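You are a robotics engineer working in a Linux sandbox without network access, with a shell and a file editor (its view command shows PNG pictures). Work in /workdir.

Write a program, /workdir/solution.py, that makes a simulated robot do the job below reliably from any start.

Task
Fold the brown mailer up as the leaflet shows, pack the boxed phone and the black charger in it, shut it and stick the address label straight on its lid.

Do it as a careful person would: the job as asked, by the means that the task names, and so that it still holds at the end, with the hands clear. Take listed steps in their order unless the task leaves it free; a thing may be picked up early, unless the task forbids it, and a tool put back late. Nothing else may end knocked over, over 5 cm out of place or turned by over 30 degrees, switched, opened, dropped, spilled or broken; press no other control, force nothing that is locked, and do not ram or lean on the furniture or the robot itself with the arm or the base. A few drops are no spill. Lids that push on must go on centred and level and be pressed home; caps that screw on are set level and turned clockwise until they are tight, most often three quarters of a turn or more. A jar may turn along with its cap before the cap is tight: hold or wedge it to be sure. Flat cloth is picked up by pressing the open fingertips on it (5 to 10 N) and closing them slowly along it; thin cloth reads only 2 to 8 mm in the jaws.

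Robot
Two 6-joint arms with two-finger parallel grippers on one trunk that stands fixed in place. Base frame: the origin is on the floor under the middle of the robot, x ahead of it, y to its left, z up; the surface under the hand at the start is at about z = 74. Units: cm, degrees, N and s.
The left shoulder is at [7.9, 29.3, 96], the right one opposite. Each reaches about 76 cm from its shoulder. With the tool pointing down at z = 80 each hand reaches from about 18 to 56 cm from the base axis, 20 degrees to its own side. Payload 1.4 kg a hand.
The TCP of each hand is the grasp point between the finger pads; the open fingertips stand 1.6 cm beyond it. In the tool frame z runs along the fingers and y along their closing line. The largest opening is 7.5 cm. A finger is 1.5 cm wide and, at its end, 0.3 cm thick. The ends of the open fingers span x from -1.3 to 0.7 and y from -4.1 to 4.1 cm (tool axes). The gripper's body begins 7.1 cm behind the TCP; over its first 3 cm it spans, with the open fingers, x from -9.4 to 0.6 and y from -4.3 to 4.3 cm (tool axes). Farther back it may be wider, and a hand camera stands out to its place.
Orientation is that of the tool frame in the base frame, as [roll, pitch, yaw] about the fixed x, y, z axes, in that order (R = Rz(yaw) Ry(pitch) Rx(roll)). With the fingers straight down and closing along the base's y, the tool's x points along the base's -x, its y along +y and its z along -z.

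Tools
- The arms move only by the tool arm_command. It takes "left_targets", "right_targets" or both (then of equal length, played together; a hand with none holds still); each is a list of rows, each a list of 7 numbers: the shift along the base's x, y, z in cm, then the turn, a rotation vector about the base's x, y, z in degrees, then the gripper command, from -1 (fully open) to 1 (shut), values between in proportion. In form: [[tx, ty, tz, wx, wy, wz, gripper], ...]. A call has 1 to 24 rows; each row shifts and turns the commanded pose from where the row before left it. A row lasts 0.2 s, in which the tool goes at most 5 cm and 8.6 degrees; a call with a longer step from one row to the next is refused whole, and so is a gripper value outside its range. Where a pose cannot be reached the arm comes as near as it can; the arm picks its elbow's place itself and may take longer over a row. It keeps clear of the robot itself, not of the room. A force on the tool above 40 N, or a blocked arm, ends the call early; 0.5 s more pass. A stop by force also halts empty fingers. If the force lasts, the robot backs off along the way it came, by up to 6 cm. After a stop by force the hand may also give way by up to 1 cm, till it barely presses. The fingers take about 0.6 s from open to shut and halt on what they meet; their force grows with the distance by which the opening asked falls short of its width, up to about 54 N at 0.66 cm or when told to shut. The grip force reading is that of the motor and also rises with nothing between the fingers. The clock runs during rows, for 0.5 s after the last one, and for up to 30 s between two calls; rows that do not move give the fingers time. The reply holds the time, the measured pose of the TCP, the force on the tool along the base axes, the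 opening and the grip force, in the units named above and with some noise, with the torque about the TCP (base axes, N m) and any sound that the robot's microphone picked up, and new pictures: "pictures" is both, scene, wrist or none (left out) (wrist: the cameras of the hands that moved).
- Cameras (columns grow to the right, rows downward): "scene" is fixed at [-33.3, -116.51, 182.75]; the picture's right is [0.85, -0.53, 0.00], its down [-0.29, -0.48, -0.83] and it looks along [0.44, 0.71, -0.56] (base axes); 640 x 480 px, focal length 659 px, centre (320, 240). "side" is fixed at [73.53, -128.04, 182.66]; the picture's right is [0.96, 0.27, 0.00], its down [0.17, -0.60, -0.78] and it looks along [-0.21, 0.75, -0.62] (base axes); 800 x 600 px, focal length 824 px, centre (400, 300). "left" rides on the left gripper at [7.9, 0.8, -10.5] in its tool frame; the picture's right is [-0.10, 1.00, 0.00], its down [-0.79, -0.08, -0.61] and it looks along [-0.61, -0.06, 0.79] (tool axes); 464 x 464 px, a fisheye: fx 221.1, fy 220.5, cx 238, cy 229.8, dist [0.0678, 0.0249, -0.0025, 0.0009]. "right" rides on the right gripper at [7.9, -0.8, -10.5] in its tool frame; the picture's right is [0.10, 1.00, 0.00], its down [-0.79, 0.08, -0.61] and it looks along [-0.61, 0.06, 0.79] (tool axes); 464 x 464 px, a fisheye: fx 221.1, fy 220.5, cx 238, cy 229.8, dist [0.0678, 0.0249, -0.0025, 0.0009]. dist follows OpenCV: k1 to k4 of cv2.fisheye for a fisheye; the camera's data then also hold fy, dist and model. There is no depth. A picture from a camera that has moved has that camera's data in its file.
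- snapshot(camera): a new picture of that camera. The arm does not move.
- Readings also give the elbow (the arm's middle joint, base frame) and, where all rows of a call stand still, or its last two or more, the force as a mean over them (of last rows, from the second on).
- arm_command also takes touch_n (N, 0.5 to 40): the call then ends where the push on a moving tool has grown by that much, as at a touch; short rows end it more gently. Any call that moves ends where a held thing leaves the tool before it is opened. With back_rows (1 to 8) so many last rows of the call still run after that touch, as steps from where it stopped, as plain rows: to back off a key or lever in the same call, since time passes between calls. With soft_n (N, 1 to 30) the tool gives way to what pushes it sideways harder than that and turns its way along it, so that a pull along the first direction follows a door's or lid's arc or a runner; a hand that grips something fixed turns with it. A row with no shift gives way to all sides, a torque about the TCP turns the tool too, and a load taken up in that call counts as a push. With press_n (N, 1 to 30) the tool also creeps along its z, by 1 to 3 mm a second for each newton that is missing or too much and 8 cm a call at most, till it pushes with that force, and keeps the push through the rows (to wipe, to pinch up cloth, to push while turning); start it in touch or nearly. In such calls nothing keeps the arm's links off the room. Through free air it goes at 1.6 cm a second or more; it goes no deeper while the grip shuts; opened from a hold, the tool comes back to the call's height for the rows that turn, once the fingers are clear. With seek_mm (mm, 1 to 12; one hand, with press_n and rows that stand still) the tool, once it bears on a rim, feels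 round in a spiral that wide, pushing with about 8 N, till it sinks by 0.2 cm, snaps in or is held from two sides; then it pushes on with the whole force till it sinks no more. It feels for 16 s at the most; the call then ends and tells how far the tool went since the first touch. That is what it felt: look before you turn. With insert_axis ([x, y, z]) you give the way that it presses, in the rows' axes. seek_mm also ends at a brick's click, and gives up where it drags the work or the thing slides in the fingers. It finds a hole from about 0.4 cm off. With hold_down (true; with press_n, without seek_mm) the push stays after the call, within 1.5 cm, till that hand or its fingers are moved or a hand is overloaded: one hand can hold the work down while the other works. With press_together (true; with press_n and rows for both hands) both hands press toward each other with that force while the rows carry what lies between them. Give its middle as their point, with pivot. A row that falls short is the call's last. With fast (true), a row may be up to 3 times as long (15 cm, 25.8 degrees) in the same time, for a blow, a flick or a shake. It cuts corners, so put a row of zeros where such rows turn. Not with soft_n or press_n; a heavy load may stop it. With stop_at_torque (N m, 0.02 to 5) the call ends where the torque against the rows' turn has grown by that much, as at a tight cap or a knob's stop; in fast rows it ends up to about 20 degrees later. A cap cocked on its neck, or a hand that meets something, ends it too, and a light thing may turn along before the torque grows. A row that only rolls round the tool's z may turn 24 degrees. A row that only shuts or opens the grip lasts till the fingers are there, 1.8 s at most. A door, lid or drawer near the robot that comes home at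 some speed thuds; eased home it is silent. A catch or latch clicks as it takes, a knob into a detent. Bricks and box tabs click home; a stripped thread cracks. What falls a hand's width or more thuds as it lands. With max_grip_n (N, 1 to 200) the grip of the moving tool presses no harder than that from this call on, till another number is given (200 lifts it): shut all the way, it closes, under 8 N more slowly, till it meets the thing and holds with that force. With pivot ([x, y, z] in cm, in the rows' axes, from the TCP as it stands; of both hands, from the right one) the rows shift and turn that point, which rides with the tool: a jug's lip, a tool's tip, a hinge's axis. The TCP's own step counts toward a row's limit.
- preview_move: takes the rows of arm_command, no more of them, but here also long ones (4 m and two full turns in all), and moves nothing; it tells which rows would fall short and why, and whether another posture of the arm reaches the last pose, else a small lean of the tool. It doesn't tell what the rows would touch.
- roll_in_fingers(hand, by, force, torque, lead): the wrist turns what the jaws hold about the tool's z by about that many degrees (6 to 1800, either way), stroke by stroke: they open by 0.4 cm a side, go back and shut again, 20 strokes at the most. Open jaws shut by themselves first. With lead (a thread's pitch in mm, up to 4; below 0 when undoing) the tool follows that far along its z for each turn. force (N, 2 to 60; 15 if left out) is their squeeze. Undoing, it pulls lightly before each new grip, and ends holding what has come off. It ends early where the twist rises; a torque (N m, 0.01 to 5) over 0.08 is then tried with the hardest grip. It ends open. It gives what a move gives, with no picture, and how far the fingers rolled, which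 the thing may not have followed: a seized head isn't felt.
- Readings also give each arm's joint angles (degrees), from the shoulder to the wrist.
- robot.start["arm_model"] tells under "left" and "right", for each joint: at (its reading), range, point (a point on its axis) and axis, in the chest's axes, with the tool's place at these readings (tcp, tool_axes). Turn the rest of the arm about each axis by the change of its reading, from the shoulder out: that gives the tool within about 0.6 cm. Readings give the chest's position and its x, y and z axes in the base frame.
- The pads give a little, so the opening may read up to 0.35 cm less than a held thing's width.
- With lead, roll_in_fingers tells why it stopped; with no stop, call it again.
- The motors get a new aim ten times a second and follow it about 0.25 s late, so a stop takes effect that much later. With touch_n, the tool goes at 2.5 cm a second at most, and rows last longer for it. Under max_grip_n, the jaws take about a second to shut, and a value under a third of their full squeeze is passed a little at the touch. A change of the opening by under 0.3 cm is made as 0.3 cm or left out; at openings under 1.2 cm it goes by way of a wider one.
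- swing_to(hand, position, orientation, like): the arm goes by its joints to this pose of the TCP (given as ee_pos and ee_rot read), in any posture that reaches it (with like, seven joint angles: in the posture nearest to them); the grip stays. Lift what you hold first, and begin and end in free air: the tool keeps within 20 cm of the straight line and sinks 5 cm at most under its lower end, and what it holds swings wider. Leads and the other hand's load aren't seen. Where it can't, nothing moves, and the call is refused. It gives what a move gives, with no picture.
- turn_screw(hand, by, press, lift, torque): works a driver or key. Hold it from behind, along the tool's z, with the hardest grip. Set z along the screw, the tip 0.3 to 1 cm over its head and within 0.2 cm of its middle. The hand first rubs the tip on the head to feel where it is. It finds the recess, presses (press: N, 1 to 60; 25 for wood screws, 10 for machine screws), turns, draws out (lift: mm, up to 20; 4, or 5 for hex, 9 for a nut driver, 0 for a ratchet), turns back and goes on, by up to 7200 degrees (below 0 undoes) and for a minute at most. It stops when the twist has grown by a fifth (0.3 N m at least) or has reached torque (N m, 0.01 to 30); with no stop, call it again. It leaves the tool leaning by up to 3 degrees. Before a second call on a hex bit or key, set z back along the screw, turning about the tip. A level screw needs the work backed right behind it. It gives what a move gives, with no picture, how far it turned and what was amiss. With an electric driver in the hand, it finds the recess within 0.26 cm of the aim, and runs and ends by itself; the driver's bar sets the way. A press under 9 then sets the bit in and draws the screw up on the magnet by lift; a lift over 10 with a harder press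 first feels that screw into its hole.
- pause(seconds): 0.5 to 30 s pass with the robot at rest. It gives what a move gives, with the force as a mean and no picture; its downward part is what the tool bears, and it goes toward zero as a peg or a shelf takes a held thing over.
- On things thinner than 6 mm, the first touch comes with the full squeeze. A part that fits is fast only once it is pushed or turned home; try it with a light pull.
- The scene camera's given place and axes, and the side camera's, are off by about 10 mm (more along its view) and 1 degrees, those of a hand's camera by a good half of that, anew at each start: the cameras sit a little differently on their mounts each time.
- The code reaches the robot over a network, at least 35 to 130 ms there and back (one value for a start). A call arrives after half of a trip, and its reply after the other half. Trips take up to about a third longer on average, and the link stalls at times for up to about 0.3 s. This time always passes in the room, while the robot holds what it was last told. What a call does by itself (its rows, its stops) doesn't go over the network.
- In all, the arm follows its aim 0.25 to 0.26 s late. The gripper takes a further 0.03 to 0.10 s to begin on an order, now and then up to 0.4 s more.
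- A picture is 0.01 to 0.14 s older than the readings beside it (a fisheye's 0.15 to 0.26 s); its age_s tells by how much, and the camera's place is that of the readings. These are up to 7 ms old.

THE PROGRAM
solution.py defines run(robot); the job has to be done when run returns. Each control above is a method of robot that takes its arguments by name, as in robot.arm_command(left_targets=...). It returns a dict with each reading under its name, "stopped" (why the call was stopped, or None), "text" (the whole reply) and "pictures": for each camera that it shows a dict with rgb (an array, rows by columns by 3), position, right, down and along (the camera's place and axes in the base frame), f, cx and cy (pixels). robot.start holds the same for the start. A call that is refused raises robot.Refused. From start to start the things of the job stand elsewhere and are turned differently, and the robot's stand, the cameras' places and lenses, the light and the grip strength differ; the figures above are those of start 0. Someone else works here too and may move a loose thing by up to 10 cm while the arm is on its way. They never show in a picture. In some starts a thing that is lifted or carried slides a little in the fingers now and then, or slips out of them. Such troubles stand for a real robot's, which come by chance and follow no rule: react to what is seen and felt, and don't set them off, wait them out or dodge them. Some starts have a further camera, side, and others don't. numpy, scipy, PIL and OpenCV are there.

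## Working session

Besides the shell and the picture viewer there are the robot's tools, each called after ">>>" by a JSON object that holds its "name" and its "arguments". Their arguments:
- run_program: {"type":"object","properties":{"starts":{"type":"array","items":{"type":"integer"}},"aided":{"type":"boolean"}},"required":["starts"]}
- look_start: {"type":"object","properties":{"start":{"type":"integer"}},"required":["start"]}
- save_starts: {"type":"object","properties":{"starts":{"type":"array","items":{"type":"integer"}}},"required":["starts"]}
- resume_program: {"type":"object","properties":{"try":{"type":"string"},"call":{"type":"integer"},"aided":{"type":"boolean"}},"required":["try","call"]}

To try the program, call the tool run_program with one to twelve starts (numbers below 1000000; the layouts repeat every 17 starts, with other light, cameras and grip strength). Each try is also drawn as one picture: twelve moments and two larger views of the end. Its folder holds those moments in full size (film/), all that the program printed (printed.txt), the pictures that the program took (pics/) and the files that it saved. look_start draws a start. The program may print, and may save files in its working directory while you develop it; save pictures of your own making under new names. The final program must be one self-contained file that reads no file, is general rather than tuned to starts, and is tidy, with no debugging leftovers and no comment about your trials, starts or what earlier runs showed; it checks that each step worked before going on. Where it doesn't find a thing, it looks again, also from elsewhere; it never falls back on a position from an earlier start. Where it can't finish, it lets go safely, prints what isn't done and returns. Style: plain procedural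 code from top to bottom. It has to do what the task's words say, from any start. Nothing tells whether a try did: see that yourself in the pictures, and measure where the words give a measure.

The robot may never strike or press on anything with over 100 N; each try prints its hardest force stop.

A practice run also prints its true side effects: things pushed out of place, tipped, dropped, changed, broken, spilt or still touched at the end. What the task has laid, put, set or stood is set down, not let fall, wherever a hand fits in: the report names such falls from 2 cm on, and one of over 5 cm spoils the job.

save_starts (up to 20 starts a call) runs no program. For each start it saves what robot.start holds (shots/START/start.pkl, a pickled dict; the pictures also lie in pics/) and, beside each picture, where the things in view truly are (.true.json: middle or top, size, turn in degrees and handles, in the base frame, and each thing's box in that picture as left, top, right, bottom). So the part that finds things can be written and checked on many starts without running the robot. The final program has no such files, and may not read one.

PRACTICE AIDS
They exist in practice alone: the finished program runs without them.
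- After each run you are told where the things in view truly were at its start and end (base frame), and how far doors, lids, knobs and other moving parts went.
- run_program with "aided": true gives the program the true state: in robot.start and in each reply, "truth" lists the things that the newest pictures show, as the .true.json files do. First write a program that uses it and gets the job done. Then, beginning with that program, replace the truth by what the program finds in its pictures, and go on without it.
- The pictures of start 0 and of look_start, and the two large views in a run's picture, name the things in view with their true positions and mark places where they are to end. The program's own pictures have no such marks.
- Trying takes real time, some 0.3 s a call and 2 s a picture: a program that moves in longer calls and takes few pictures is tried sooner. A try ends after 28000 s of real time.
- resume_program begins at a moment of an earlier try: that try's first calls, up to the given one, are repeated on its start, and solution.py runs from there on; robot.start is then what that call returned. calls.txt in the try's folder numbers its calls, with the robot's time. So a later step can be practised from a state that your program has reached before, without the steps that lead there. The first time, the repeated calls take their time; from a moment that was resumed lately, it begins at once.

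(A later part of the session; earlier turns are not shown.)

```bash
cd /workdir; cat src/p4_calib.py src/p5_survey.py
```

```text
from p3b_find import *


# ---------------------------------------------------------------- calibration
# The readings miss the true pose by degrees. The fingers, seen by their own camera, give the camera's
# mount; the flat blank, seen from several postures, gives the offsets of the joints.

ERROR_SLACK = vec(1, 1.3, 1.3, 3.5, 1.4, 3, 0.45, 0.2, 0.2, 0.6, 0.6, 0.6, 0.5, 0.5, 0.5)
VIEW_SLACK = vec(0.15, 0.15, 0.15, 0.3, 0.3, 0.3)
FINGER_Z = vec(0.6, 0, -0.6, -1.2, -2.1, -2.8, -3.5, -4.2, -4.9)
FINGER_THICK = vec(0.23, 0.33, 0.44, 0.55, 0.83, 1.12, 1.41, 1.71, 1.99)


def camera_pose(view, error):
    p, R = corrected(view.hand, view.joints, *view.tool, error)
    return p + R @ (view.mount[0] + error[9:12]), R @ rot(error[12:]) @ view.mount[1]


def photograph(hand):
    view = make_view(S.robot.snapshot(camera=hand)['pictures'][hand])
    p, R = view.tool = read_pose(hand)
    view.hand, view.joints, view.opening = hand, read_joints(hand), read_opening(hand)
    view.mount = R.T @ (view.position - p), R.T @ view.axes
    view.position, view.axes = camera_pose(view, S.error[hand])
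    y, z = np.mgrid[-7:7:0.08, -17:1.8:0.08]
    finger = (abs(y) - view.opening / 2 > -0.25 + 0.1 * np.minimum(z, 0)) & (abs(y) - view.opening / 2 < 0.75 - 0.35 * z)
    own = np.where(z > -5.2, finger, abs(y) < max(4.8, 2.7 + view.opening / 2))
    p, R = true_pose(hand)
    pixels = project(view, p + np.c_[np.full(own.sum(), 0.78), y[own], z[own]] @ R.T)
    covered = np.zeros_like(view.open)
    covered[tuple(np.clip(pixels[:, ::-1].round().astype(int), 0, np.array(covered.shape) - 1).T)] = 1
    view.open *= 1 - cv2.dilate(covered, disc(2))
    view.clear *= view.open
    return view


def finger_marks(view, mount, reach):
    """Edges near the fingers' outline, in a picture whose camera is `mount` off its given place."""
    view = SimpleNamespace(**{**vars(view), 'clear': np.ones_like(view.clear),
                              'position': view.mount[0] + mount[:3], 'axes': rot(mount[3:]) @ view.mount[1]})
    pieces = []
    for sign in (1, -1):
        for z, thick, slope in zip(FINGER_Z, FINGER_THICK, np.gradient(FINGER_THICK, FINGER_Z)):
            pieces.append(((0.78, sign * (view.opening / 2 + thick), z), (0, sign * slope / 4, 0.25), (0, sign, 0)))
        pieces.append(((0.78, sign * (view.opening / 2 + 0.07), 1.1), (0, 0.15, 0), (0, 0, 1)))
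    points, halves, outward = (np.array(column, float) for column in zip(*pieces))
    normals, offsets, strength, _ = edge_marks(view, points, halves, reach)
    pixels = project(view, points)
    light = sample(view.tones, pixels[:, None] + normals[:, None] * np.arange(-reach - 2, reach + 3)[:, None])[..., 0]
    outward = np.sign(np.sum((project(view, points + 0.1 * outward) - pixels) * normals, 1))
    brightening = (light[:, 4:] - light[:, :-4]) * outward[:, None]
    return -pose_jacobian(view, points, normals, view.position), offsets, strength * np.clip(2 * brightening - 0.3, 0, 1)


def fit_mount(views):
    """The camera's true place on the hand, from pictures of the open and the shut fingers."""
    mount, information = np.zeros(6), np.diag(ERROR_SLACK[9:] ** -2.)
    for reach, width, last in ((32, 14, 4), (12, 5, 2), (6, 2, 0.8), (3, 0.8, 0.5)):
        J, offsets, strength = map(np.concatenate, zip(*[finger_marks(view, mount, reach) for view in views]))
        step, firmness = pull_to_edges(J, offsets, strength, information, -mount, np.geomspace(width, last, 8))
        mount += step
    spread = np.linalg.inv(firmness) + np.diag(vec(0.05, 0.05, 0.05, 0.2, 0.2, 0.2) ** 2)
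    if support(offsets, strength).mean() < 0.5:
        mount, spread = np.zeros(6), np.diag(ERROR_SLACK[9:] ** 2)
    return mount, np.linalg.inv(np.linalg.cholesky(spread))


def sight_blank(view):
    """Records where the camera stood as seen from the flat blank, and updates the calibration."""
    def best(guesses):
        still, loose = np.full(6, 1e-3), vec(2, 2, 2, 5, 5, 5)
        fit, cameras = max((fit_mailer([view], guess, still, loose, reach=22) for guess in guesses),
                           key=lambda result: result[0].score)
        return fit_mailer(cameras, fit, still, loose, reach=6)

    fit, (camera,) = best([S.mailer])
    if fit.match < 0.6:
        fit, (camera,) = best([S.mailer] + blank_guesses(view))
    if fit.match < 0.52 or fit.seen < 60:
        return
    turn = view.axes @ camera.axes.T
    place = vec(*(view.position + turn @ (fit.origin - camera.position))[:2], heading(turn @ fit.axes))
    if not S.places or np.linalg.norm((place - S.places[-1]) * (1, 1, 0.5)) > 2 + 6 / len(S.sightings):
        S.places.append(place)
    own = np.kron(np.eye(2), camera.axes)
    spread = own.T @ np.linalg.inv(fit.firmness)[6:, 6:] @ own + np.diag(VIEW_SLACK ** 2) / 2
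    S.sightings.append(SimpleNamespace(
        hand=view.hand, joints=view.joints, tool=view.tool, mount=view.mount, place=len(S.places) - 1,
        position=fit.axes.T @ (camera.position - fit.origin), axes=fit.axes.T @ camera.axes,
        weight=np.linalg.inv(np.linalg.cholesky(spread))))
    solve_calibration()


def solve_calibration():
    """Fits the arms' errors and the blank's places to all sightings so far."""
    def misfit(sighting, values):
        position, axes = camera_pose(sighting, values[:15])
        blank = lying(*values[15:])
        seen = blank.axes @ sighting.axes
        return sighting.weight @ np.r_[(position - blank.origin - blank.axes @ sighting.position) @ seen,
                                       rotvec(seen.T @ axes)]

    x = np.concatenate([S.error[hand] for hand in HANDS] + S.places)
    prior, aim = np.eye(len(x)) * 1e-3, x.copy()
    for k, hand in enumerate(HANDS):
        mount, weight = S.mount[hand]
        own = slice(15 * k, 15 * k + 15)
        prior[own, own] = np.diag(np.r_[ERROR_SLACK[:9] ** -2., np.zeros(6)])
        prior[own, own][9:, 9:] = weight.T @ weight
        aim[own] = np.r_[np.zeros(9), mount]
    for round_ in range(5):
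        firmness, pull = prior.copy(), prior @ (aim - x)
        for sighting in S.sightings:
            index = np.r_[15 * HANDS.index(sighting.hand) + np.arange(15), 30 + 3 * sighting.place + np.arange(3)]
            miss = misfit(sighting, x[index])
            J = np.stack([misfit(sighting, x[index] + 0.01 * e) - miss for e in np.eye(18)], 1) * 100
            trust = 1 / (1 + miss @ miss / 25) if round_ > 1 else 1
            firmness[np.ix_(index, index)] += trust * J.T @ J
            pull[index] -= trust * J.T @ miss
        x = x + np.linalg.solve(firmness, pull)
    S.error = {'left': x[:15], 'right': x[15:30]}
    S.places = list(x[30:].reshape(-1, 3))
    S.mailer = lying(*S.places[-1])
from p4_calib import *


# ---------------------------------------------------------------- poses
# Poses are written for the left hand in the mailer's frame and mirrored for the right hand.

FRONT, BACK, OUT, IN = (-1, 0, 0), (1, 0, 0), (0, 1, 0), (0, -1, 0)
ROOM = lying(0, 0, 0)


def lean(forward=0., inward=0.):
    """The way the fingers point when they lean from straight down."""
    return vec(np.tan(np.radians(forward)), -np.tan(np.radians(inward)), -1)


def mirrored(hand, frame=None):
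    frame = frame or S.mailer
    return vec(*frame.origin[:2], TABLE), rot_z(heading(frame.axes)) * (1, SIDE[hand], 1)


def aim(hand, point, along, camera=FRONT, opening=0., finger=None, force=None, frame=None):
    """The command that puts a fingertip, the one toward `finger` if given, on a point."""
    origin, axes = mirrored(hand, frame)
    R = tool_axes(axes @ along, axes @ camera)
    sign = 0 if finger is None else np.sign(R[:, 1] @ axes @ finger)
    return goal(hand, origin + axes @ point, R, opening, sign, None if force is None else axes @ force)


def fingertip(hand, finger=None):
    origin, axes = mirrored(hand)
    p, R = true_pose(hand)
    sign = 0 if finger is None else np.sign(R[:, 1] @ axes @ finger)
    return (p + R @ vec(0, sign * read_opening(hand) / 2, TIP) - origin) @ axes


def above(command, height):
    return shifted(command, UP * height)


def rise(*hands, height=14.):
    """Eases off whatever the hands push on and takes the fingertips straight up to a height."""
    here = {hand: (*read_pose(hand), S.command[hand][2]) for hand in hands}
    move({hand: [pose, above(pose, max(height - fingertip(hand)[2], 0))] for hand, pose in here.items()})


def holds(hand):
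    return S.holder == hand and read_opening(hand) > 0.08


def let_go(hand):
    """Eases off, opens the jaws if there is card in them and draws them back."""
    go(hand, (*read_pose(hand), S.command[hand][2]), speed=1.5)
    if 0.08 < read_opening(hand) < 4:
        grip(hand, 4)
    go(hand, shifted(S.command[hand], UP * 2 - S.command[hand][1][:, 2] * 7))
    S.holder = None if S.holder == hand else S.holder


def press(spots, newtons):
    """Each hand comes down with shut jaws on its spot (point, way of the fingers) and stays pressing."""
    ways = {hand: [aim(hand, *spot, force=-UP * push) for push in (0, min(4, newtons), newtons)]
            for hand, spot in spots.items()}
    travel({hand: [above(way[0], 12), above(way[0], 3)] for hand, way in ways.items()})
    move(ways, speed=0.8, rest=1)


# ---------------------------------------------------------------- the survey

OUTLOOKS = (((34, 17, 23), lean(8, 6)), ((42, 31, 24), lean(22, 0)), ((36, 31, 20), lean(12, 0)))
POSTURES = (((44, 12, 14), lean(15, 10), FRONT), ((46, 10, 12), lean(35, 0), FRONT),
            ((30, 10, 12), lean(-10, 15), FRONT), ((35, 14, 12), lean(0, 0), (-0.5, -0.8, 0)),
            ((33, 15, 14), lean(0, 20), (-0.6, 0.8, 0)), ((38, 6, 11), lean(20, 28), OUT),
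            ((36, 14, 13), lean(10, 50), OUT), ((28, 6, 10), lean(15, 28), OUT))


def survey():
    """Calibrates both arms and maps the bench."""
    S.mailer, S.sightings, S.places = lying(36, 0, 0), [], []
    pictures = {hand: [] for hand in HANDS}
    for opening in (OPEN, 0):
        travel({hand: [aim(hand, *OUTLOOKS[0], opening=opening, frame=ROOM)] * 3 for hand in HANDS})
        for hand in HANDS:
            pictures[hand].append(photograph(hand))
    S.mount = {hand: fit_mount(pictures[hand]) for hand in HANDS}
    views = []
    for hand in HANDS:
        S.error[hand][9:] = S.mount[hand][0]
    for outlook in OUTLOOKS:
        travel({hand: [aim(hand, *outlook, frame=ROOM)] for hand in HANDS})
        for hand in HANDS:
            views.append(photograph(hand))
            sight_blank(views[-1])
    for hand in HANDS:
        for posture in POSTURES:
            travel({hand: [aim(hand, *posture, frame=ROOM)]})
            sight_blank(photograph(hand))
        travel({hand: [aim(hand, *OUTLOOKS[-1], frame=ROOM)]})
    if min(sum(sighting.hand == hand for sighting in S.sightings) for hand in HANDS) < 3:
        raise Trouble('the flat mailer was not found')
    for view in views:
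        view.position, view.axes = camera_pose(view, S.error[view.hand])
    S.things = {name: max((find(name, view) for view in views), key=lambda thing: thing.score) for name in SIZE}
    S.wood = np.max([from_above(view, abs(view.tones[..., 1]) < 0.25, 0, 1.) for view in views], 0) > 0.5
    S.mat = np.max([from_above(view, view.tones[..., 2] < -0.45, 0, 1.) for view in views], 0) > 0.5
```

```bash
cd /workdir; cat src/p6_handle.py src/p9_main.py
```

```text
from p5_survey import *


# ---------------------------------------------------------------- looking at the mailer

LOOKOUT = ((-3, 17, 19), lean(8, 6))
POSE_SLACK = vec(1.5, 1.5, 0.1, 0.3, 0.3, 5)


def moved(mailer, shift=(0, 0), turn=0., **folds):
    new = lying(*mailer.origin[:2] + shift, heading(mailer.axes) + turn)
    new.folds = {**mailer.folds, **folds}
    return new


def fold_score(views, mailer):
    score = 0
    for view in views:
        panel, points, halves, _ = placed_edges(mailer.origin, mailer.axes, mailer.folds, view.position)
        _, offsets, strength, weight = edge_marks(view, points, halves, 4)
        score += weight @ (support(offsets, strength, 1.5) - CHANCE)
    return score


def locate(views, guesses, unsure):
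    """The mailer's pose and folds in these views; the folds named in `unsure` are sought over a range."""
    def fit(guess, reach):
        bent = {name: 6 for name in NAMES if name in unsure or abs(guess.folds.get(name, 0)) > 3}
        return fit_mailer(views, guess, POSE_SLACK, VIEW_SLACK, bent, reach)

    def refold(best, cameras):
        for name, (low, high) in unsure.items():
            tries = [SimpleNamespace(**{**vars(best), 'folds': {**best.folds, name: angle}})
                     for angle in np.arange(low, high + 1, 4.)]
            best = max(tries + [best], key=lambda guess: fold_score(cameras, guess))
        return fit(best, 8)

    found = []
    for span, turns in ((1.5, (0,)), (4.5, (-8, 0, 8)), (10.5, (-12, 0, 12))):
        offsets = np.arange(-span, span + 1, 3)
        for guess in guesses:
            starts = [guess] + [moved(guess, (x, y), turn) for x in offsets for y in offsets for turn in turns]
            found.append(refold(*max((fit(start, 16) for start in starts), key=lambda result: result[0].score))[0])
        best = max(found, key=lambda result: result.score)
        if best.match > 0.55:
            break
    return best


def look(outcomes=(), unsure=None):
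    """Takes the free hands to their lookouts and finds the mailer anew. Each of the outcomes gives folds
    that may have changed. With its back wall creased, the blank rests on that or on its base."""
    guesses = [moved(S.mailer, **folds) for folds in (*outcomes, {})]
    for guess in list(guesses):
        base, back = guess.folds.get('base', 0), guess.folds.get('back', 0)
        if S.holder and not holds(S.holder) and back > 60:
            base, back = 43, 0
        if 8 < base + back < 60:
            guesses += [moved(guess, base=tipped, back=base + back - tipped)
                        for tipped in np.linspace(0, base + back, 2 + int(base + back) // 20) if abs(tipped - guess.folds.get('base', 0)) > 4]
    hands = [hand for hand in HANDS if not holds(hand)]
    rise(*hands)
    for shift in (0, (-3, 3, 3), (3, 2, 2)):
        travel({hand: [aim(hand, vec(*LOOKOUT[0]) + shift, LOOKOUT[1])] for hand in hands})
        S.views = [photograph(hand) for hand in hands]
        found = locate(S.views, guesses, unsure or {})
        if found.match > 0.45:
            S.mailer = found
            return found.folds
    raise Trouble('the mailer was not found')


# ---------------------------------------------------------------- the phone and the charger

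def spot(name, hand):
    """Looks for a loose thing from above its last place, and from either side of that if need be."""
    x, y, _ = S.things[name].origin
    x = np.clip(x - 4, 30, 48)
    for aside in (0, 12, -12):
        point = (x, np.clip(SIDE[hand] * y + aside, 8, 40), 20)
        travel({hand: [aim(hand, point, lean(max(10, x - 26), 0), frame=ROOM)]})
        thing = find(name, photograph(hand))
        if thing.score > 0.45:
            S.things[name] = thing
            return thing
    raise Trouble(f'the {name} was not found')


def grasp_pose(thing, grasp, opening, give=10):
    """The right hand's fingertips on the table on both sides of a thing."""
    turn, tilt, along = grasp
    axes = rot_z(heading(thing.axes) + turn)
    point = vec(*thing.origin[:2], TABLE + 0.25 + 0.7 * cos_sin(tilt)[1]) + axes[:, 0] * along
    return goal('right', point, axes @ tool_axes(lean(tilt, 0), FRONT), opening, give=give)


def find_grasp(name, tilts, alongs=(0,)):
    """(turn, tilt, shift along the thing) of the most upright grasp that the right arm can take."""
    thing = S.things[name]
    for along in alongs:
        for tilt in tilts:
            for turn in sorted((0, 180), key=lambda turn: abs(wrapped(heading(thing.axes) + turn - 20))):
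                try:
                    pose = grasp_pose(thing, (turn, tilt, along), OPEN, give=1)
                    grasp_pose(thing, (turn, tilt - 4, along), OPEN, give=1)
                except Trouble:
                    continue
                if stand_gap(pose) > 1:
                    return turn, tilt, along
    return None


def holding(name):
    return abs(read_opening('right') - SIZE[name][1]) < 0.7


def pick(name, tilts, alongs=(0,)):
    """Grips the phone or the charger across its width and lifts it a little; returns the grasp."""
    thing = spot(name, 'right')
    for _ in range(4):
        grasp = find_grasp(name, tilts, alongs)
        if grasp is None:
            raise Trouble(f'the {name} lies out of reach')
        pose = grasp_pose(thing, grasp, OPEN)
        travel({'right': [shifted(pose, -pose[1][:, 2] * 4 + UP * 7)]})
        seen = find(name, photograph('right'))
        S.things[name] = seen if seen.score > 0.4 else spot(name, 'right')
        change = np.linalg.norm(S.things[name].origin - thing.origin)
        twist = wrapped(heading(S.things[name].axes) - heading(thing.axes), 180)
        thing = S.things[name] = lying(*S.things[name].origin[:2], heading(thing.axes) + twist)
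        if change < 1.5 and abs(twist) < 8 and seen.score > 0.4:
            break
    pose = grasp_pose(thing, grasp, OPEN)
    travel({'right': [above(pose, 4)]})
    go('right', pose, speed=1.5, rest=1)
    grip('right', 0, max_grip_n=200)
    go('right', shifted(pose, UP * 3, 0), speed=1.5)
    if not holding(name):
        raise Trouble(f'the {name} is not in the fingers')
    return grasp


def area(thing, size, margin):
    local = (table_grid(0, 1.) - thing.origin) @ thing.axes
    return (abs(local[..., :2]) < size[:2] / 2 + margin).all(-1)


def best_cell(blocked, stencil, cost):
    """The (x, y) at which a stencil covers the least that is blocked, for the least cost."""
    covered = cv2.filter2D(blocked.astype(np.float32), -1, stencil.astype(np.float32))
    grid = table_grid(0, 1.)
    return grid[np.unravel_index((covered + cost(grid[..., 0], grid[..., 1])).argmin(), covered.shape)][:2]


def set_aside(name):
    """Lays the phone or the charger where it is easy to take and clear of the work."""
    other, = {'phone', 'charger'} - {name}
    blocked = (S.zone | area(S.things[other], SIZE[other], 2.5) | ~(S.free | S.mat)) + 0.03 * S.mat
    stencil = (abs(np.stack(np.mgrid[-9:10, -9:10], -1)) <= SIZE[name][:2] / 2 + 1.5).all(-1)
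    _, tilt, along = pick(name, (12, 6, 18, 0, 24, -6, 30, -12, 36, 42, 48), (0, -SIZE[name][0] / 5))
    x, y = best_cell(blocked, stencil, lambda x, y: 0.01 * np.hypot(x - 44, y + 30) + np.max(
        [x - 48 - 0.4 * min(tilt, 12), 34 - x, abs(y + 32) - 14, 0 * x], 0) ** 2)
    pose = grasp_pose(lying(x, y, 0), (0, tilt, along), 0)
    go('right', above(S.command['right'], 1), above(pose, 4), rest=1)
    if not holding(name):
        raise Trouble(f'the {name} slipped from the fingers')
    go('right', pose, speed=1., rest=2)
    grip('right', OPEN)
    S.things[name] = lying(x, y, 0)
    rise('right')


# ---------------------------------------------------------------- making room

def blank_area(mailer, margin):
    inside = panel_at((table_grid(0, 1.) - mailer.origin) @ mailer.axes) >= 0
    return cv2.dilate(inside.astype(np.uint8), disc(margin)) > 0


def drag_way(start, end):
    """Poses that lead the blank to its place, keeping away from what stands left of and behind it."""
    poses = np.array([[*start.origin[:2], heading(start.axes)], [*end.origin[:2], heading(end.axes)]])
    corner = vec(*poses[:, :2].min(0), poses[1, 2])
    return [lying(*pose) for pose in np.r_[np.linspace(poses[0], corner, 5), np.linspace(corner, poses[1], 3)[1:]]]


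def plan_room():
    """Chooses where to fold, near the best reach of both arms: one place for the flat blank and one
    for the box once its lid is up."""
    S.free = cv2.morphologyEx(S.wood.astype(np.uint8), cv2.MORPH_OPEN, disc(2)) > 0
    for name in ('phone', 'charger'):
        S.free |= area(S.things[name], SIZE[name], 3.5) & ~S.mat
    S.free &= ~area(S.things['label'], SIZE['label'], 0.5)
    cells = np.stack(np.mgrid[-32:33, -32:33], -1)
    u, v = cells[..., 0], cells[..., 1]
    S.side_place = lying(*best_cell(~S.free, (abs(u) < 8) & (abs(v - 1) < 26), lambda x, y: (
        0.3 * (x - 38) ** 2 + 0.02 * y ** 2 + 9 * np.maximum(np.maximum(abs(x - 39) - 3, abs(y + 4) - 7), 0))), 0)
    blank = cv2.dilate((panel_at(cells) >= 0).astype(np.uint8), disc(1)) * (u > -9)
    S.place = lying(*best_cell(~S.free, blank | ((abs(u - 10) < 7) & (v > 0) & (v < 22)), lambda x, y: (
        0.05 * (x - 37) ** 2 + 0.05 * (y - S.side_place.origin[1]) ** 2
        + 9 * np.maximum(np.maximum(abs(x - 37) - 5, abs(y + 4) - 7), 0))), 0)
    S.zone = blank_area(S.place, 3) | area(S.side_place, vec(14, 54), 0)
    for pose in drag_way(S.mailer, S.place):
        S.zone |= blank_area(pose, 2)


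def in_the_way(name):
    return (area(S.things[name], SIZE[name], 0.5) & S.zone).any() or not find_grasp(name, PACKING_TILTS)


PACKING_TILTS = (10, 16, 22)


def drag_blank():
    """Both hands press on the blank and slide it to its place, pulling harder as they lag."""
    middle, along = (S.mailer.origin[0] + S.place.origin[0]) / 2, lean(12, 0)
    point = min(vec((0, 13, CARD), (8, 12, CARD), (17.5, 11.3, CARD)), key=lambda point: abs(middle + point[0] - 39))
    press(dict.fromkeys(HANDS, (point, along)), 6)
    pull = {hand: -6 * UP for hand in HANDS}
    for pose in drag_way(S.mailer, S.place)[1:] + [S.place] * 6:
        S.mailer = moved(pose)
        move({hand: [aim(hand, point, along, force=pull[hand])] for hand in HANDS}, speed=1.5)
        lag = {hand: (point - fingertip(hand)) * (1, 1, 0) for hand in HANDS}
        if pose is S.place and max(map(np.linalg.norm, lag.values())) < 0.3:
            break
        pull = {hand: np.clip(pull[hand] + 2 * lag[hand], -7, 7) for hand in HANDS}
from functools import partial
from p8_pack import *


# ---------------------------------------------------------------- the job

def make_room():
    plan_room()
    for name in ('charger', 'phone'):
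        if in_the_way(name):
            set_aside(name)


def room_made():
    rise(*HANDS)
    for name in ('charger', 'phone'):
        spot(name, 'right')
    look()
    return not (in_the_way('charger') or in_the_way('phone'))


def blank_in_place():
    look()
    return np.linalg.norm(S.mailer.origin - S.place.origin) < 1.5 and abs(heading(S.mailer.axes)) < 4


def for_each(text, act, check, things=HANDS):
    return [(text.format(thing), partial(act, thing), partial(check, thing)) for thing in things]


STEPS = [
    ('find the things', survey, lambda: True),
    ('make room', make_room, room_made),
    ('slide the blank to its place', drag_blank, blank_in_place),
    *for_each('fold the {} back ear', fold_back_ear, back_ear_stands),
    ('crease the back wall', crease_back_wall, back_wall_creased),
    ('fold the front wall', fold_front_wall, front_wall_stands),
    *for_each('fold the {} front ear', fold_front_ear, front_ear_stands),
    *for_each('roll the {} side in', fold_side, side_locked, ('right', 'left')),
    *for_each('pack the {}', pack, packed, ('phone', 'charger')),
    *for_each('fold the {} wing', fold_wing, wing_stands),
    ('fold the flap', fold_flap, flap_folded),
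    ('tuck the flap in', tuck_flap, flap_tucked),
    ('shut the lid', shut_lid, lid_shut),
]


def back_off():
    for hand in sorted(HANDS, key=read_opening, reverse=True):
        if not holds(hand):
            let_go(hand)


def carry_out(name, act, check):
    for _ in range(4):
        try:
            act()
        except (Trouble, S.robot.Refused) as trouble:
            print(f'Trouble trying to {name}: {trouble}')
            back_off()
        if check():
            return
    raise Trouble('it failed four times')
```

```bash
cd /workdir; cat src/p7_fold.py src/p8_pack.py
```

```text
from p6_handle import *


# ---------------------------------------------------------------- folding the box
# A crease springs back to about half of the furthest that it has been bent, so what has to stay
# up by itself is first folded flat.

def fold(name):
    return S.mailer.folds.get(name, 0)


def fold_back_ear(hand):
    """Lifts the flat ear's edge by the friction of a finger's pad, then pushes the ear over and flat."""
    def pose(out, height, tilt, force=None):
        return aim(hand, (7.8, EAR_V + out, height), lean(12, tilt), opening=5, finger=OUT, force=force)

    press({OTHER[hand]: ((8, 6, CARD), lean(15, 10))}, 12)
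    travel({hand: [above(pose(6.5, 0, 15), 10), above(pose(6.5, 0, 15), 3)]})
    if fold(hand + ' back ear') < 12:
        go(hand, pose(6.5, 0, 15), pose(6.5, 0, 15, (0, 0, -4)), speed=1, rest=1)
        go(hand, pose(5.07, 0, 15, (0, -2, -4)), pose(5.07, 0, 15, (0, -8, -3)), speed=1, rest=1)
        flick = []
        for angle in (14, 28, 42, 55):
            c, s = cos_sin(angle)
            flick.append(pose(5.07 * c, 5.07 * s + 0.7, 15 - 0.4 * angle, (0, -8 * c, -5.6 * s)))
        go(hand, *flick, speed=4.9, turn=8.5)
        go(hand, pose(7, 5, 25), pose(6.3, 1, 25))
    way = [pose(6.3, 0.3, 25), pose(4.2, 0.5, 25), pose(3.3, 1.2, 25, (0, -2, 0))]
    for angle in range(40, 161, 20):
        c, s = cos_sin(angle)
        way.append(pose(3.6 * c, 3.6 * s + CARD, 25 - 0.06 * angle, (0, -1.5 * s, 1.5 * c)))
    go(hand, *way, pose(-3.6, 0.6, 15, (0, 0, -8)), speed=1.5, rest=1)
    go(hand, pose(-3.6, 0.9, 15), pose(-1, 6, 15), pose(2, 9, 15))


def back_ear_stands(hand):
    name = hand + ' back ear'
    return 72 < look([{name: 90}], {name: (0, 120)})[name] < 115


def back_ear_pose(hand, angle, tilt, opening=0., push=0.):
    """Jaws round the standing back ear, when the back wall is at this angle."""
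    c, s = cos_sin(angle)
    point = (DEPTH + 3.3 * c - 2.9 * s, EAR_V, CARD / 2 + 3.3 * s + 2.9 * c)
    return aim(hand, point, lean(tilt, 0), opening=opening, force=-UP * push)


def take_back_ear(hand, angle, tilt):
    travel({hand: [above(back_ear_pose(hand, angle, tilt + 8, 4.5), 7)]})
    go(hand, back_ear_pose(hand, angle, tilt, 4.5), rest=1)
    grip(hand, 0, max_grip_n=200)
    if read_opening(hand) < 0.08:
        raise Trouble(f'the {hand} back ear is not in the fingers')


def turn_back_wall(hand, angles, upright, push=3.):
    """Turns the back wall by the ear in the jaws; the fingers point straight down at the angle `upright`."""
    go(hand, *[back_ear_pose(hand, angle, angle - upright, push=push) for angle in angles], rest=2)


def crease_back_wall():
    """Bends the back wall for good, so that the lid's weight can tip the front of the blank up."""
    start = fold('back')
    take_back_ear('right', start, 1)
    turn_back_wall('right', np.linspace(start, start + 54 - fold('base'), 9), start - 1)
    turn_back_wall('right', start + vec(45, 36, 27, 19), start - 1, 1)
    let_go('right')


def back_wall_creased():
    folds = look([{'base': 0, 'back': 19}], {'base': (0, 32), 'back': (0, 32)})
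    return folds['base'] + folds['back'] > 12


def push_front_wall(end):
    """The left hand's near finger pushes the front wall round its crease, as hard as that takes."""
    def pose(angle, force=None):
        c, s = cos_sin(angle)
        point = (-DEPTH - 4.6 * c - 0.3 * s, 3.5, 0.45 + 4.6 * s - 0.3 * c)
        late = ramp(angle, 30, 178)
        return aim('left', point, lean(24 - 24 * late, 28), OUT, OPEN - 1.5 * late, FRONT, force)

    angle, push = -99, 2.
    for _ in range(24):
        u, _, z = fingertip('left', FRONT)
        before, angle = angle, np.degrees(np.arctan2(z - 0.45, -DEPTH - u)) + 4
        if angle > end - 4:
            break
        push = np.clip(push + 0.2 * (14 - angle + before), 2, 12)
        c, s = cos_sin(angle)
        go('left', pose(min(angle + 14, end), (push * s, 0, push * c)), speed=1.2)
    if end > 150:
        go('left', pose(178, (0, 0, -11)), speed=1, rest=1)
    go('left', *[pose(back) for back in np.arange(min(angle, 170), 0.57 * end - 30, -15)], speed=2)


def fold_front_wall():
    """Pressing the creased back wall down tips the front up, and a finger goes under the front wall."""
    def under(distance, depth, tilt):
        c, s = cos_sin(tipped)
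        point = (DEPTH - distance * c - depth * s, 3.5, max(distance * s - depth * c, 0.6))
        return aim('left', point, lean(tilt, 28), OUT, OPEN, FRONT)

    def on_base(angle, push=0.):
        c, s = cos_sin(angle)
        return aim('right', (DEPTH - 7.6 * c, 0.5, CARD + 7.6 * s), lean(5, 28), force=-UP * push)

    tipped = fold('base') + fold('back')
    if fold('front') < 22:
        press({'right': ((8.5, 0.5, CARD), lean(8, 24))}, 4)
        travel({'left': [above(under(18.6, 1.8, 7), 9), under(18.6, 1.8, 7)]})
        go('left', under(16.5, 2.4, 18), under(14.3, 2.6, 28), speed=1, rest=1)
        rise('right', height=7)
        travel({'right': [above(on_base(tipped), 5), above(on_base(tipped), 1.5)]})
        go('right', on_base(tipped), on_base(tipped / 2, 3), on_base(0, 7), on_base(0, 13), speed=0.8, rest=1)
        push_front_wall(90)
        rise('right', height=9)
        press({'right': ((2.8, 0.5, CARD), lean(5, 28))}, 14)
    else:
        press({'right': ((2.8, 0.5, CARD), lean(5, 28))}, 14)
        c, s = cos_sin(fold('front'))
        outside = aim('left', (-DEPTH - 6.5 * c - 1.8, 3.5, 4.6 * s - 0.8), lean(12, 28), OUT, OPEN, FRONT)
        travel({'left': [above(outside, 9), outside]})
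    push_front_wall(170)


def front_wall_stands():
    ears = {hand + ' front ear': (-50, 10) for hand in HANDS}
    folds = look([{'front': 88, **dict.fromkeys(ears, -35)}, {'front': 40}], {'front': (0, 110), **ears})
    return 74 < folds['front'] < 110


def fold_front_ear(hand):
    """Turns the ear of the standing front wall inward in the jaws, then pinches it flat on the wall."""
    wall = rot_y(fold('front') - 90)

    def gripped(angle, opening, jaws=None, radius=3.9):
        (c, s), (jaw_c, jaw_s) = cos_sin(angle), cos_sin(angle if jaws is None else jaws)
        point = vec(-DEPTH, EAR_V, CARD / 2) + wall @ (radius * s, radius * c, 3.4)
        return aim(hand, point, wall @ -UP, wall @ (-jaw_s, -jaw_c, 0), opening, (-jaw_c, jaw_s, 0))

    def swept(angle, opening, push=0.):
        c, s = cos_sin(angle)
        point = (-DEPTH + 3.3 * s - 0.9 * max(c, 0) - 0.2 * min(c, 0), EAR_V + 3.3 * c + 1.8 * s * s, 3.4)
        return aim(hand, point, lean(0, 22), OUT, opening, BACK, vec(c, -s, 0) * push)

    press({OTHER[hand]: ((-0.5, 13, CARD), lean(12, 8))}, 12)
    if fold(hand + ' front ear') < 62:
        travel({hand: [above(gripped(-62, OPEN, 35, 3.6), 9), gripped(-62, OPEN, 35, 3.6)]})
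        closing = zip((-45, -30, -15, 0, 8, 15, 25, 35), (7, 6, 5, 4, 3, 2, 1, 0.5))
        go(hand, *[gripped(angle, opening, 35, 3.6) for angle, opening in closing], speed=1, rest=1, max_grip_n=25)
        go(hand, gripped(35, 0), rest=3)
        go(hand, *[gripped(angle, 0) for angle in range(50, 151, 10)], rest=1)
        go(hand, *[gripped(angle, 0) for angle in range(140, 89, -10)])
        go(hand, gripped(90, 3), gripped(90, 3), above(gripped(90, 3), 6), max_grip_n=200)
    go(hand, above(swept(60, 7), 7), swept(60, 7))
    closing = zip((80, 100, 120, 135, 150, 165), (7, 7, 6, 4.5, 3, 2))
    go(hand, *[swept(angle, opening, 1) for angle, opening in closing], speed=0.8, rest=1)
    go(hand, aim(hand, (0.15 - DEPTH, 6.2, 3.4), lean(0, 22), OUT), speed=0.5, rest=4, max_grip_n=200)
    go(hand, *[swept(angle, opening) for angle, opening in ((165, 2), (140, 4), (120, 6), (90, 7))], speed=1)
    go(hand, above(swept(80, 7), 7), speed=2)


def front_ear_stands(hand):
    name = hand + ' front ear'
    return look([{name: 92}], {name: (-50, 110)})[name] > 80


def hold_back_wall_up():
    """Leaves the left hand holding the back wall upright by its ear. The right wrist starts the turn,
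    and while both hands hold, they slide the box to where its sides have room."""
    if holds('left'):
        return
    start = fold('back')
    take_back_ear('right', start, -2)
    turn_back_wall('right', np.linspace(start, 50, 9), start + 2)
    take_back_ear('left', 50, 2)
    S.mailer = moved(S.side_place, **{**S.mailer.folds, 'base': 0, 'back': 50})
    move({'right': [back_ear_pose('right', 50, 48 - start, push=2)], 'left': [back_ear_pose('left', 50, 2, push=2)]},
         speed=1.2, turn=3, rest=1)
    let_go('right')
    turn_back_wall('left', np.linspace(50, 88, 7), 48)
    S.holder = 'left'
    look([{'back': 88}], {'back': (70, 100)})


def square_front_wall():
    """Pushes the front wall in till its ears stand on the base, so that the sides' rims fit over them."""
    def pose(gap, push=0.):
        return aim('right', (-DEPTH - gap, 5, 5), lean(-6, 28), OUT, force=vec(push, 0, 0))

    travel({'right': [above(pose(4), 7), pose(4)]})
    go('right', pose(1.5), pose(0.3, 2), pose(0, 4), speed=0.8, rest=1)
    go('right', pose(0.3), pose(3), above(pose(3), 6), speed=1.5)


def hold_wall(hand):
    def pose(opening, push=0.):
        return aim(hand, (-1.5, 9.53, 3.6), lean(22, 0), opening=opening, force=-UP * push)

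    if not holds(hand):
        travel({hand: [above(pose(4), 7)]})
        go(hand, pose(4), rest=1)
        grip(hand, 0, max_grip_n=200)
    go(hand, pose(0, 4), speed=1, rest=1)
    S.holder = hand


def side_pose(hand, v, z, tilt, opening, force=None):
    """The inner fingertip on a point over the middle of a side, the fingers leaning inward."""
    return aim(hand, (-1.5, v, z), lean(22 / cos_sin(tilt)[0] ** 0.8, tilt), FRONT, opening, IN, force)


def raise_side(hand, rock):
    """The other hand rocks the box so that the fingertips get under the side, which they then push up."""
    def pose(angle, radius, tilt, opening):
        c, s = cos_sin(angle)
        return side_pose(hand, WIDTH + radius * c, radius * s, tilt, opening, vec(0, -s, c))

    holder, level = OTHER[hand], S.command[OTHER[hand]]
    origin, axes = mirrored(holder)
    v, z = vec(*cos_sin(rock - 2)) * (23.42 + WIDTH) - (WIDTH, 1.9)
    go(holder, turned(level, origin + axes[:, 1] * WIDTH, axes[:, 0] * rock * SIDE[hand]), turn=4, rest=1)
    travel({hand: [side_pose(hand, v + 2.5, 15, 35, 0), side_pose(hand, v + 2.5, z, 35, 0)]})
    go(hand, side_pose(hand, v - 1.5, z, 35, 0), speed=1.2, rest=1)
    move({hand: [pose(angle, 11.3, 40, 0) for angle in np.linspace(5 + 2 * rock, 48, 4)], holder: [level]},
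         speed=1.2, turn=4, rest=1)
    go(hand, pose(58, 11.3, 48, 3.5), pose(74, 10.9, 52, 6), speed=1.2)


def roll_side(hand):
    """Rolls the side's outer half in over the ears while the outer finger backs the wall. The inner finger
    first draws the narrow rim over, then rides up so that the tabs clear the base, and at last drags
    them down into their slots."""
    def pose(angle, radius, tilt, push, pull=0.):
        c, s = cos_sin(angle)
        v, z = 9.5 + radius * c + 0.45 * s, 6.65 + radius * s - 0.45 * c
        return side_pose(hand, v, z, tilt, min(7, (10.2 - v) / cos_sin(tilt)[0] + 5 * ramp(angle, 150, 100)),
                         vec(0, -s, c) * push + vec(0, c, s) * pull)

    def astride(v, z, opening, push=0.):
        return aim(hand, (-1.5, v, z), lean(22, 0), opening=opening, force=-UP * push)

    go(hand, pose(100, 4.3, 55, 2), pose(120, 4, 55, 3), pose(135, 3.8, 52, 3), pose(150, 3.8, 46, 3),
       pose(165, 4, 40, 3), pose(180, 4.5, 32, 3, 1), speed=1.2, rest=1)
    S.heard = ''
    go(hand, pose(195, 5.2, 22, 2, 1), pose(210, 5.7, 12, 1.5), pose(225, 5.7, 5, 1, -1), pose(240, 5.6, 0, 0, -2),
       speed=0.8, rest=1, max_grip_n=200)
    for squeeze in (8, 12, 6, 14, 10):
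        go(hand, astride(8.7, 1.3, 2.8), astride(9.1, 1.4, 1.9), astride(9.5, 1.7, 0), speed=0.2, rest=4, max_grip_n=200)
        if read_opening(hand) < 1.2 and S.heard.count('click') < 2:
            go(hand, astride(9.5, 2.1, 1.3), rest=3)
            go(hand, astride(9.5, 2.1, 0), rest=5, max_grip_n=squeeze)
            for push in (6, 1.6 * squeeze):
                if S.heard.count('click') < 2:
                    go(hand, astride(9.5, 1.9, 0, push), speed=1, rest=1)
        if S.heard.count('click') > 1:
            break


def fold_side(hand):
    if hand == 'right':
        hold_back_wall_up()
        square_front_wall()
    else:
        hold_wall('right')
    raise_side(hand, {'right': 9, 'left': 20}[hand])
    roll_side(hand)
    let_go(hand)


def side_locked(hand):
    """A side whose tabs are not in springs back."""
    wall, rim, liner = (f'{hand} {part}' for part in ('wall', 'rim', 'liner'))
    locked = {wall: 90, rim: 82, liner: 98, 'front': 88, 'back': 88, hand + ' front ear': 90, hand + ' back ear': 90}
    if look([locked, {wall: 50, rim: 45, liner: 50}], {wall: (0, 95)})[wall] < 75:
        return False
    S.mailer = moved(S.mailer, **locked)
    let_go(OTHER[hand])
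    return True
from p7_fold import *


# ---------------------------------------------------------------- packing

def pack(name):
    """Carries the thing low to the box and lays it in, the charger on the phone. The hand leans away
    from the upright lid."""
    def pose(u, v, height, opening=0., forward=10.):
        return aim('right', (u, v, height + 0.93), lean(forward, tilt), OUT, opening)

    width = SIZE[name][1]
    floor = CARD + width * 0.08 + (SIZE['phone'][2] if name == 'charger' else 0)
    travel({'left': [aim('left', *OUTLOOKS[-1], frame=ROOM)]})
    _, tilt, _ = pick(name, PACKING_TILTS)
    go('right', pose(-1, 22, 3, forward=0), rest=1)
    S.things[name] = lying(*true_pose('right')[0][:2], 90)
    if holding(name):
        go('right', pose(-1, 21, 9), pose(-0.5, 0, 9), rest=1)
    if not holding(name):
        raise Trouble(f'the {name} slipped from the fingers')
    go('right', pose(0.3, 0, 6.5), pose(0.9, 0, floor + 0.8), pose(0.9, 0, floor), speed=1.2, rest=2)
    grip('right', width + 0.6)
    go('right', pose(0.2, 0, 7, width + 0.6), pose(-1.5, 0, 11, width + 0.6), speed=2)


def share_inside(views, shade, height):
    """How much of the inside of the box looks white (1) or black (2) at a height."""
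    u, v = np.mgrid[-4:5:0.25, -7.5:7.6:0.25]
    points = S.mailer.origin + np.dstack([u, v, np.full_like(u, height)]) @ S.mailer.axes.T
    return max(sample(patches(view)[shade] * view.open, project(view, points)).mean() for view in views)


def packed(name):
    look()
    shade, height = {'phone': (1, 2), 'charger': (2, 3)}[name]
    print(name, share_inside(S.views, 1, 2), share_inside(S.views, 2, 3))
    return share_inside(S.views, shade, height) > 0.3 * SIZE[name][0] * SIZE[name][1] / 135


# ---------------------------------------------------------------- shutting the lid

def lid_tilt():
    return fold('back') + fold('lid') - 90


def on_lid(lid, along, off=0., v=0.):
    return vec(DEPTH, v, HEIGHT + CARD / 2) + rot_y(-lid) @ (off, 0, along)


def on_flap(lid, flap, along, off=0., v=0.):
    return on_lid(lid, LID_LENGTH, 0, v) + rot_y(-lid - flap) @ (off, 0, along)


def flap_pose(hand, lid, flap, opening=0., push=0., v=4.8):
    """Jaws round the flap, from over its free edge."""
    return aim(hand, on_flap(lid, flap, 2.8, 0, v), rot_y(-lid - flap) @ lean(0, 30), OUT, opening,
               force=rot_y(-lid) @ -UP * push)


def take_flap(hand):
    lid, flap = lid_tilt(), fold('flap')
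    travel({hand: [flap_pose(hand, lid, flap + 5, 5, v=v) for v in (22, 4.8)]})
    grip(hand, 0, max_grip_n=200)
    if read_opening(hand) < 0.08:
        raise Trouble('the flap is not in the fingers')
    go(hand, flap_pose(hand, lid, flap + 5, push=4), speed=1, rest=1)


def fold_wing(hand):
    """The near finger sweeps the wing round, and the jaws pinch it flat on the lid."""
    def pose(angle, opening, push=0., radius=3.7, gap=0.7):
        c, s = cos_sin(angle)
        point = on_lid(lid, 5.85, 0.2 - radius * s + gap * c, WING_V + radius * c + gap * s)
        return aim(hand, point, lean(0, 58), OUT, opening, FRONT, vec(-c, -s, 0) * push)

    lid, start = lid_tilt(), max(fold(hand + ' wing'), 0)
    take_flap(OTHER[hand])
    sweep = [(angle, np.interp(angle, (0, 20, 60, 80, 100, 120, 165), (2, 3, 6.5, 7, 7, 6, 2)),
              np.interp(angle, (0, 20, 100, 120, 165), (0, 1.5, 3, 3, 0))) for angle in np.linspace(start, 165, 11)]
    outside = pose(*sweep[0][:2], radius=8, gap=2.5)
    travel({hand: [above(outside, 6), outside, pose(*sweep[0][:2], gap=2.5)]})
    go(hand, *[pose(*step) for step in sweep], speed=0.9, rest=1, max_grip_n=200)
    go(hand, aim(hand, on_lid(lid, 5.85, v=5), lean(0, 58), OUT), speed=0.5, rest=4)
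    go(hand, pose(165, 2), pose(140, 4.5), pose(120, 6.5), pose(90, OPEN), pose(70, OPEN), pose(60, OPEN, radius=8), speed=1.5)
    let_go(OTHER[hand])


def wing_stands(hand):
    name = hand + ' wing'
    return look([{name: 92}], {name: (0, 110), 'lid': (-10, 20)})[name] > 84


def straddle(lid, flap, tilt, along=4.2, gap=0.15, slack=0.):
    """The near fingertip on the flap and the far one, but for some slack, on the back of the lid."""
    span = (along * cos_sin(min(180 - flap, 90))[1] + CARD) / cos_sin(lid - tilt)[0]
    return aim('right', on_flap(lid, flap, along, gap), lean(tilt, 22), OUT, min(span + slack, OPEN), FRONT)


def follow(hand, way):
    """Leads the fingertips through the poses one by one, making up for what they have lagged so far."""
    lead = 0
    for pose in way:
        go(hand, shifted(pose, lead), speed=1, rest=1)
        p, R = read_pose(hand)
        lead = np.clip(lead + 0.7 * (pose[0] - p + (pose[1] - R)[:, 2] * TIP), -2, 2)


def fold_flap():
    """Turns the flap in the jaws, no further than needed: its spring is what will keep the lid shut."""
    lid, flap = lid_tilt(), fold('flap')
    take_flap('right')
    for angles, push in ((np.linspace((lid, flap), (-10, 94), 11), 4), (np.linspace((-10, 94), (-2, 50), 6), 2)):
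        go('right', *[flap_pose('right', *pair, push=push) for pair in angles[1:]], rest=1)
    let_go('right')


def flap_folded():
    return look([{'flap': 45}], {'flap': (0, 80), 'lid': (-10, 20)})['flap'] > 30


def tuck_flap():
    """The jaws straddle the flap's crease and squeeze the flap in while they bring the lid down.
    The far finger then holds the lid while the flap is let out against the front wall."""
    def holding_lid(angle, opening):
        return aim('right', on_lid(angle, 6, 0.3), lean(15, 22), OUT, opening, BACK)

    lid, flap = lid_tilt(), fold('flap')
    ready = straddle(lid, flap, 12 + 0.25 * lid, gap=1.5, slack=2.5)
    travel({'right': [shifted(ready, vec(-3, -6, 1)), ready]})
    lid = np.clip(lid, 5, 42)
    way = [straddle(lid, angle, 8 + 0.25 * lid, slack=2.5 * ramp(angle, 115, 80)) for angle in (70, 90, 106)]
    way += [straddle(angle, 117, 8 + 0.25 * angle) for angle in np.linspace(lid, 42, 2 + int(42 - lid) // 10)[1:]]
    way += [straddle(48, 124, 21), straddle(55, 126, 25), straddle(63, 126, 28, 3.8), straddle(71, 118, 28, 3.1)]
    follow('right', way + [holding_lid(77, 5.5), holding_lid(82, 7)])
    go('right', holding_lid(70, 7), holding_lid(45, 7), speed=1)


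def flap_tucked():
    folds = look([{'lid': 70, 'flap': 104}, {'lid': 38, 'flap': 58}], {'lid': (20, 92), 'flap': (40, 112)})
    return folds['lid'] > 58 and folds['flap'] + folds['lid'] > 158


def shut_lid():
    def pose(lid, push=0.):
        return aim('right', on_lid(lid, 8.5, 0.3), lean(15, 22), OUT, force=-UP * push)

    lid = lid_tilt()
    travel({'right': [above(pose(lid - 15), 6), pose(lid - 15)]})
    go('right', pose(lid), pose((lid + 90) / 2, 2), pose(90, 4), pose(90, 9), speed=0.7, rest=2)
    go('right', pose(90), pose(70), speed=0.7)


def lid_shut():
    return look([{'lid': 91, 'flap': 88}], {'lid': (60, 96)})['lid'] > 86
```

```bash
cd /workdir; grep -n "label" steps.py lib.py | head -40; cat dry.py; cat solution.py; ls runs | tail -8; cat tmp/tuck.py
```

```text
steps.py:306:def label_pose(h,c,Q,pitch,az,w,depth=1.4,dz=0,du=0,side=-1,back=0):
steps.py:309:def label_pick(h='left',pitch=35,az=15):
steps.py:310:    L=s.v['truth']['address label']; c=A(*L['centre']); Q=Rz(L['yaw']+90)
steps.py:311:    P=lambda w,p=pitch,**k:label_pose(h,c,Q,p,az,w,**{'dz':.3,**k})
steps.py:313:    go(h,P(0),hold=4,say='pinch'); snap(h); print(s.v['truth']['address label'])
steps.py:314:    go(h,P(0,dz=2,du=.3),v=.7,hold=1,say='2'); snap('side'); print(s.v['truth']['address label'])
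steps.py:315:    go(h,P(0,dz=5,du=1),v=.7,hold=1,say='5'); snap('side'); print(s.v['truth']['address label'])
steps.py:316:    go(h,P(0,dz=10,du=2),v=.7,hold=1,say='10'); snap('side'); snap(h); print(s.v['truth']['address label'])
steps.py:321:    t=s.v['truth']['address label']; f=s.v['truth'].get('label feeder',{}); print('   L',t['centre'],t['yaw'],t['tilt'],t['foot_top_z'],'feeder',f.get('centre'))
# offline reach / hand-hand check: python dry.py FIRST LAST  x,y ...
import sys,os,pickle,traceback
sys.path[:0]=['/workdir']; os.makedirs('/tmp/dry',exist_ok=True); os.chdir('/tmp/dry')
from harness import *
import p2_arm
from scipy.spatial.transform import Rotation as Rot
X=np.array([[0,.3,1,.7],[-1,.7,-2,1.3],[-3,1,-5,2],[7.9,0,-10.5,2.5],[-7.5,2.5,-8.5,2],[-1,2.5,-8.5,2],[-3,0,-13,3.5],[-3,0,-18,3.5],[-8,0,-12,2.5],[3,0,-13,1.5],[-3,0,-23,3.5]],float)
C=np.vstack([X[:,:3],X[:,:3]*[1,-1,1]]); RR=np.r_[X[:,3],X[:,3]]
def balls(p,R,w):
    c=C.copy(); c[:3,1]+=w/2; c[len(X):len(X)+3,1]-=w/2; return p+c@R.T
W={}
def warn(kind,val):
    fr=[x for x in traceback.extract_stack() if re.search('src/p[6-9]',x.filename) and x.name[0]!='<' and x.name not in('pose','carry_out')]
    k=(f'{fr[-1].name}:{fr[-1].lineno}',kind); W[k]=max(W.get(k,-99),round(float(val),1))
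class Fake:
    Refused=Trouble
    def __init__(f):
        st=pickle.load(open('/workdir/shots/0/start.pkl','rb')); f.start=st
        f.st={h:[vec(35,17*SIDE[h],95),tool_axes(lean(),FRONT),0.] for h in HANDS}; f.q={}
    def reply(f):
        r={'time':0,'stopped':None,'text':'','heard':'click, click'}
        for h in HANDS:
            p,R,w=f.st[h]; r.update({h+'_ee_pos':p,h+'_ee_rot':Rot.from_matrix(R).as_euler('xyz',degrees=True),h+'_contact_force':[0,0,0],h+'_gripper_width':max(w,getattr(f,'held',0)),h+'_joint angles':np.insert(f.q.get(h,S.arm[h].zero),2,0)})
        return r
    def pause(f,**k): return f.reply()
    def arm_command(f,**k):
        for i in range(max(len(k.get(h+'_targets',[])) for h in HANDS)):
            for h in HANDS:
                if h+'_targets' in k or h not in f.q:
                    r=k.get(h+'_targets',[[0]*6+[1]]*24)[i]; p,R,g=f.st[h]; f.st[h]=[p+r[:3],rot(r[3:6])@R,(1-r[6])*3.75]
                    f.q[h],e,a=real_inverse(h,*f.st[h][:2],np.zeros(3))
                    if a>2 or e>.3: warn(h[0]+' rowreach',a+10*e)
                    lo=(balls(*f.st[h])[:,2]-RR)[np.arange(22)%11>2].min()-74
                    if lo<0: warn(h[0]+' low',-lo)
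            d=(np.linalg.norm(balls(*f.st['left'])[:,None]-balls(*f.st['right'])[None],axis=-1)-RR[:,None]-RR).min()
            if d<.6: warn('hands',.6-d)
            for h in HANDS:
                P=forward(h,f.q[h])[2]; L=np.array([P[2]+(P[3]-P[2])*t for t in np.linspace(0,1,7)]+[P[4]]); g=OTHER[h]
                P=forward(g,f.q[g])[2]; B=np.vstack([balls(*f.st[g]),[P[2]+(P[3]-P[2])*t for t in np.linspace(0,1,7)],[P[4]]])
                e=(np.linalg.norm(L[:,None]-B[None],axis=-1)-4-np.r_[RR,[4]*8]).min()
                if e<3: warn('arms',3-e)
                P=forward(h,f.q[h])[2]; c=f.st[h][0]+GRIPPER[:,:3]@f.st[h][1].T; d=P[2]-P[1]; t=np.clip((c-P[1])@d/(d@d),0,1)
                e=(np.linalg.norm(c-P[1]-t[:,None]*d,axis=1)-GRIPPER[:,3]-3.8).min()
                if e<1.5: warn(h[0]+' upperarm',1.5-e)
        return f.reply()
real_inverse=p2_arm.inverse; real_off=p2_arm.off_the_stand
def inv(h,*a):
    q,e,l=real_inverse(h,*a)
    if l>1: warn(h[0]+' lean',l)
    return q,e,l
def off(c):
    o=real_off(c)
    if apart(c,o)[1]>1: warn('stand',apart(c,o)[1])
    return o
patch('inverse',inv); patch('off_the_stand',off); patch('photograph',lambda h:None)
def loc(views,ms,unsure):
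    m=ms[0]
    m.match=1
    if 'base' in unsure and m.folds.get('back',0)<30: m.folds.update(base=17,back=0)
    return m
patch('locate',loc)
def setup(x,y,yaw=0):
    f=Fake(); set_up(f); S.reading=f.reply(); S.command={h:tuple(f.st[h]) for h in HANDS}; S.mailer=lying(x,y,yaw); S.place=lying(x,y,0); S.side_place=lying(max(x,37),y,0); f.held=.2; W.clear(); return f
if __name__=='__main__':
  for a in sys.argv[3:]:
    setup(*map(float,a.split(','))); i0=int(sys.argv[1])
    if i0>5: S.mailer.folds.update(base=17,back=0,front=85*(i0>6))
    for name,act,check in M.STEPS[i0:int(sys.argv[2])+1]:
        try: act(); check()
        except Trouble as e: print(a,name,'TROUBLE',e)
    print(a,'; '.join(f'{k[0]} {k[1]} {v}' for k,v in W.items()))
import sys; sys.path.insert(0,'/workdir')
import harness, pickle
from harness import *
def lead():
    D.film=False; fold_wing('left'); wing_stands('left'); D.film=True
    for k in range(3):
        S.mailer=moved(S.mailer,(0.5,0)); S.error['right'][8]-=-0.4
        tuck_flap(128); S.error['right'][8]+=-0.4
        if flap_tucked(): break
    shut_lid(); log(lid_shut()); S.robot.pause(seconds=20); S.robot.snapshot(camera='side'); raise Trouble('end')
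def run(robot): harness.run(robot, film=(16,), resume='098_start19', lead=lead)
099_start19
100_start19
101_start19
102_start19
103_start19
104_start19
105_start19
106_start19
import sys
du,dz,tuck=sys.argv[1:4]
open('/workdir/solution.py','w').write(f'''import sys; sys.path.insert(0,'/workdir')
import harness, pickle
from harness import *
def lead():
    D.film=False; fold_wing('left'); wing_stands('left'); D.film=True
    for k in range(3):
        S.mailer=moved(S.mailer,({du},0)); S.error['right'][8]-={dz}
        tuck_flap({tuck}); S.error['right'][8]+={dz}
        if flap_tucked(): break
    shut_lid(); log(lid_shut()); S.robot.pause(seconds=20); S.robot.snapshot(camera='side'); raise Trouble('end')
def run(robot): harness.run(robot, film=(16,), resume='098_start19', lead=lead)
''')
```

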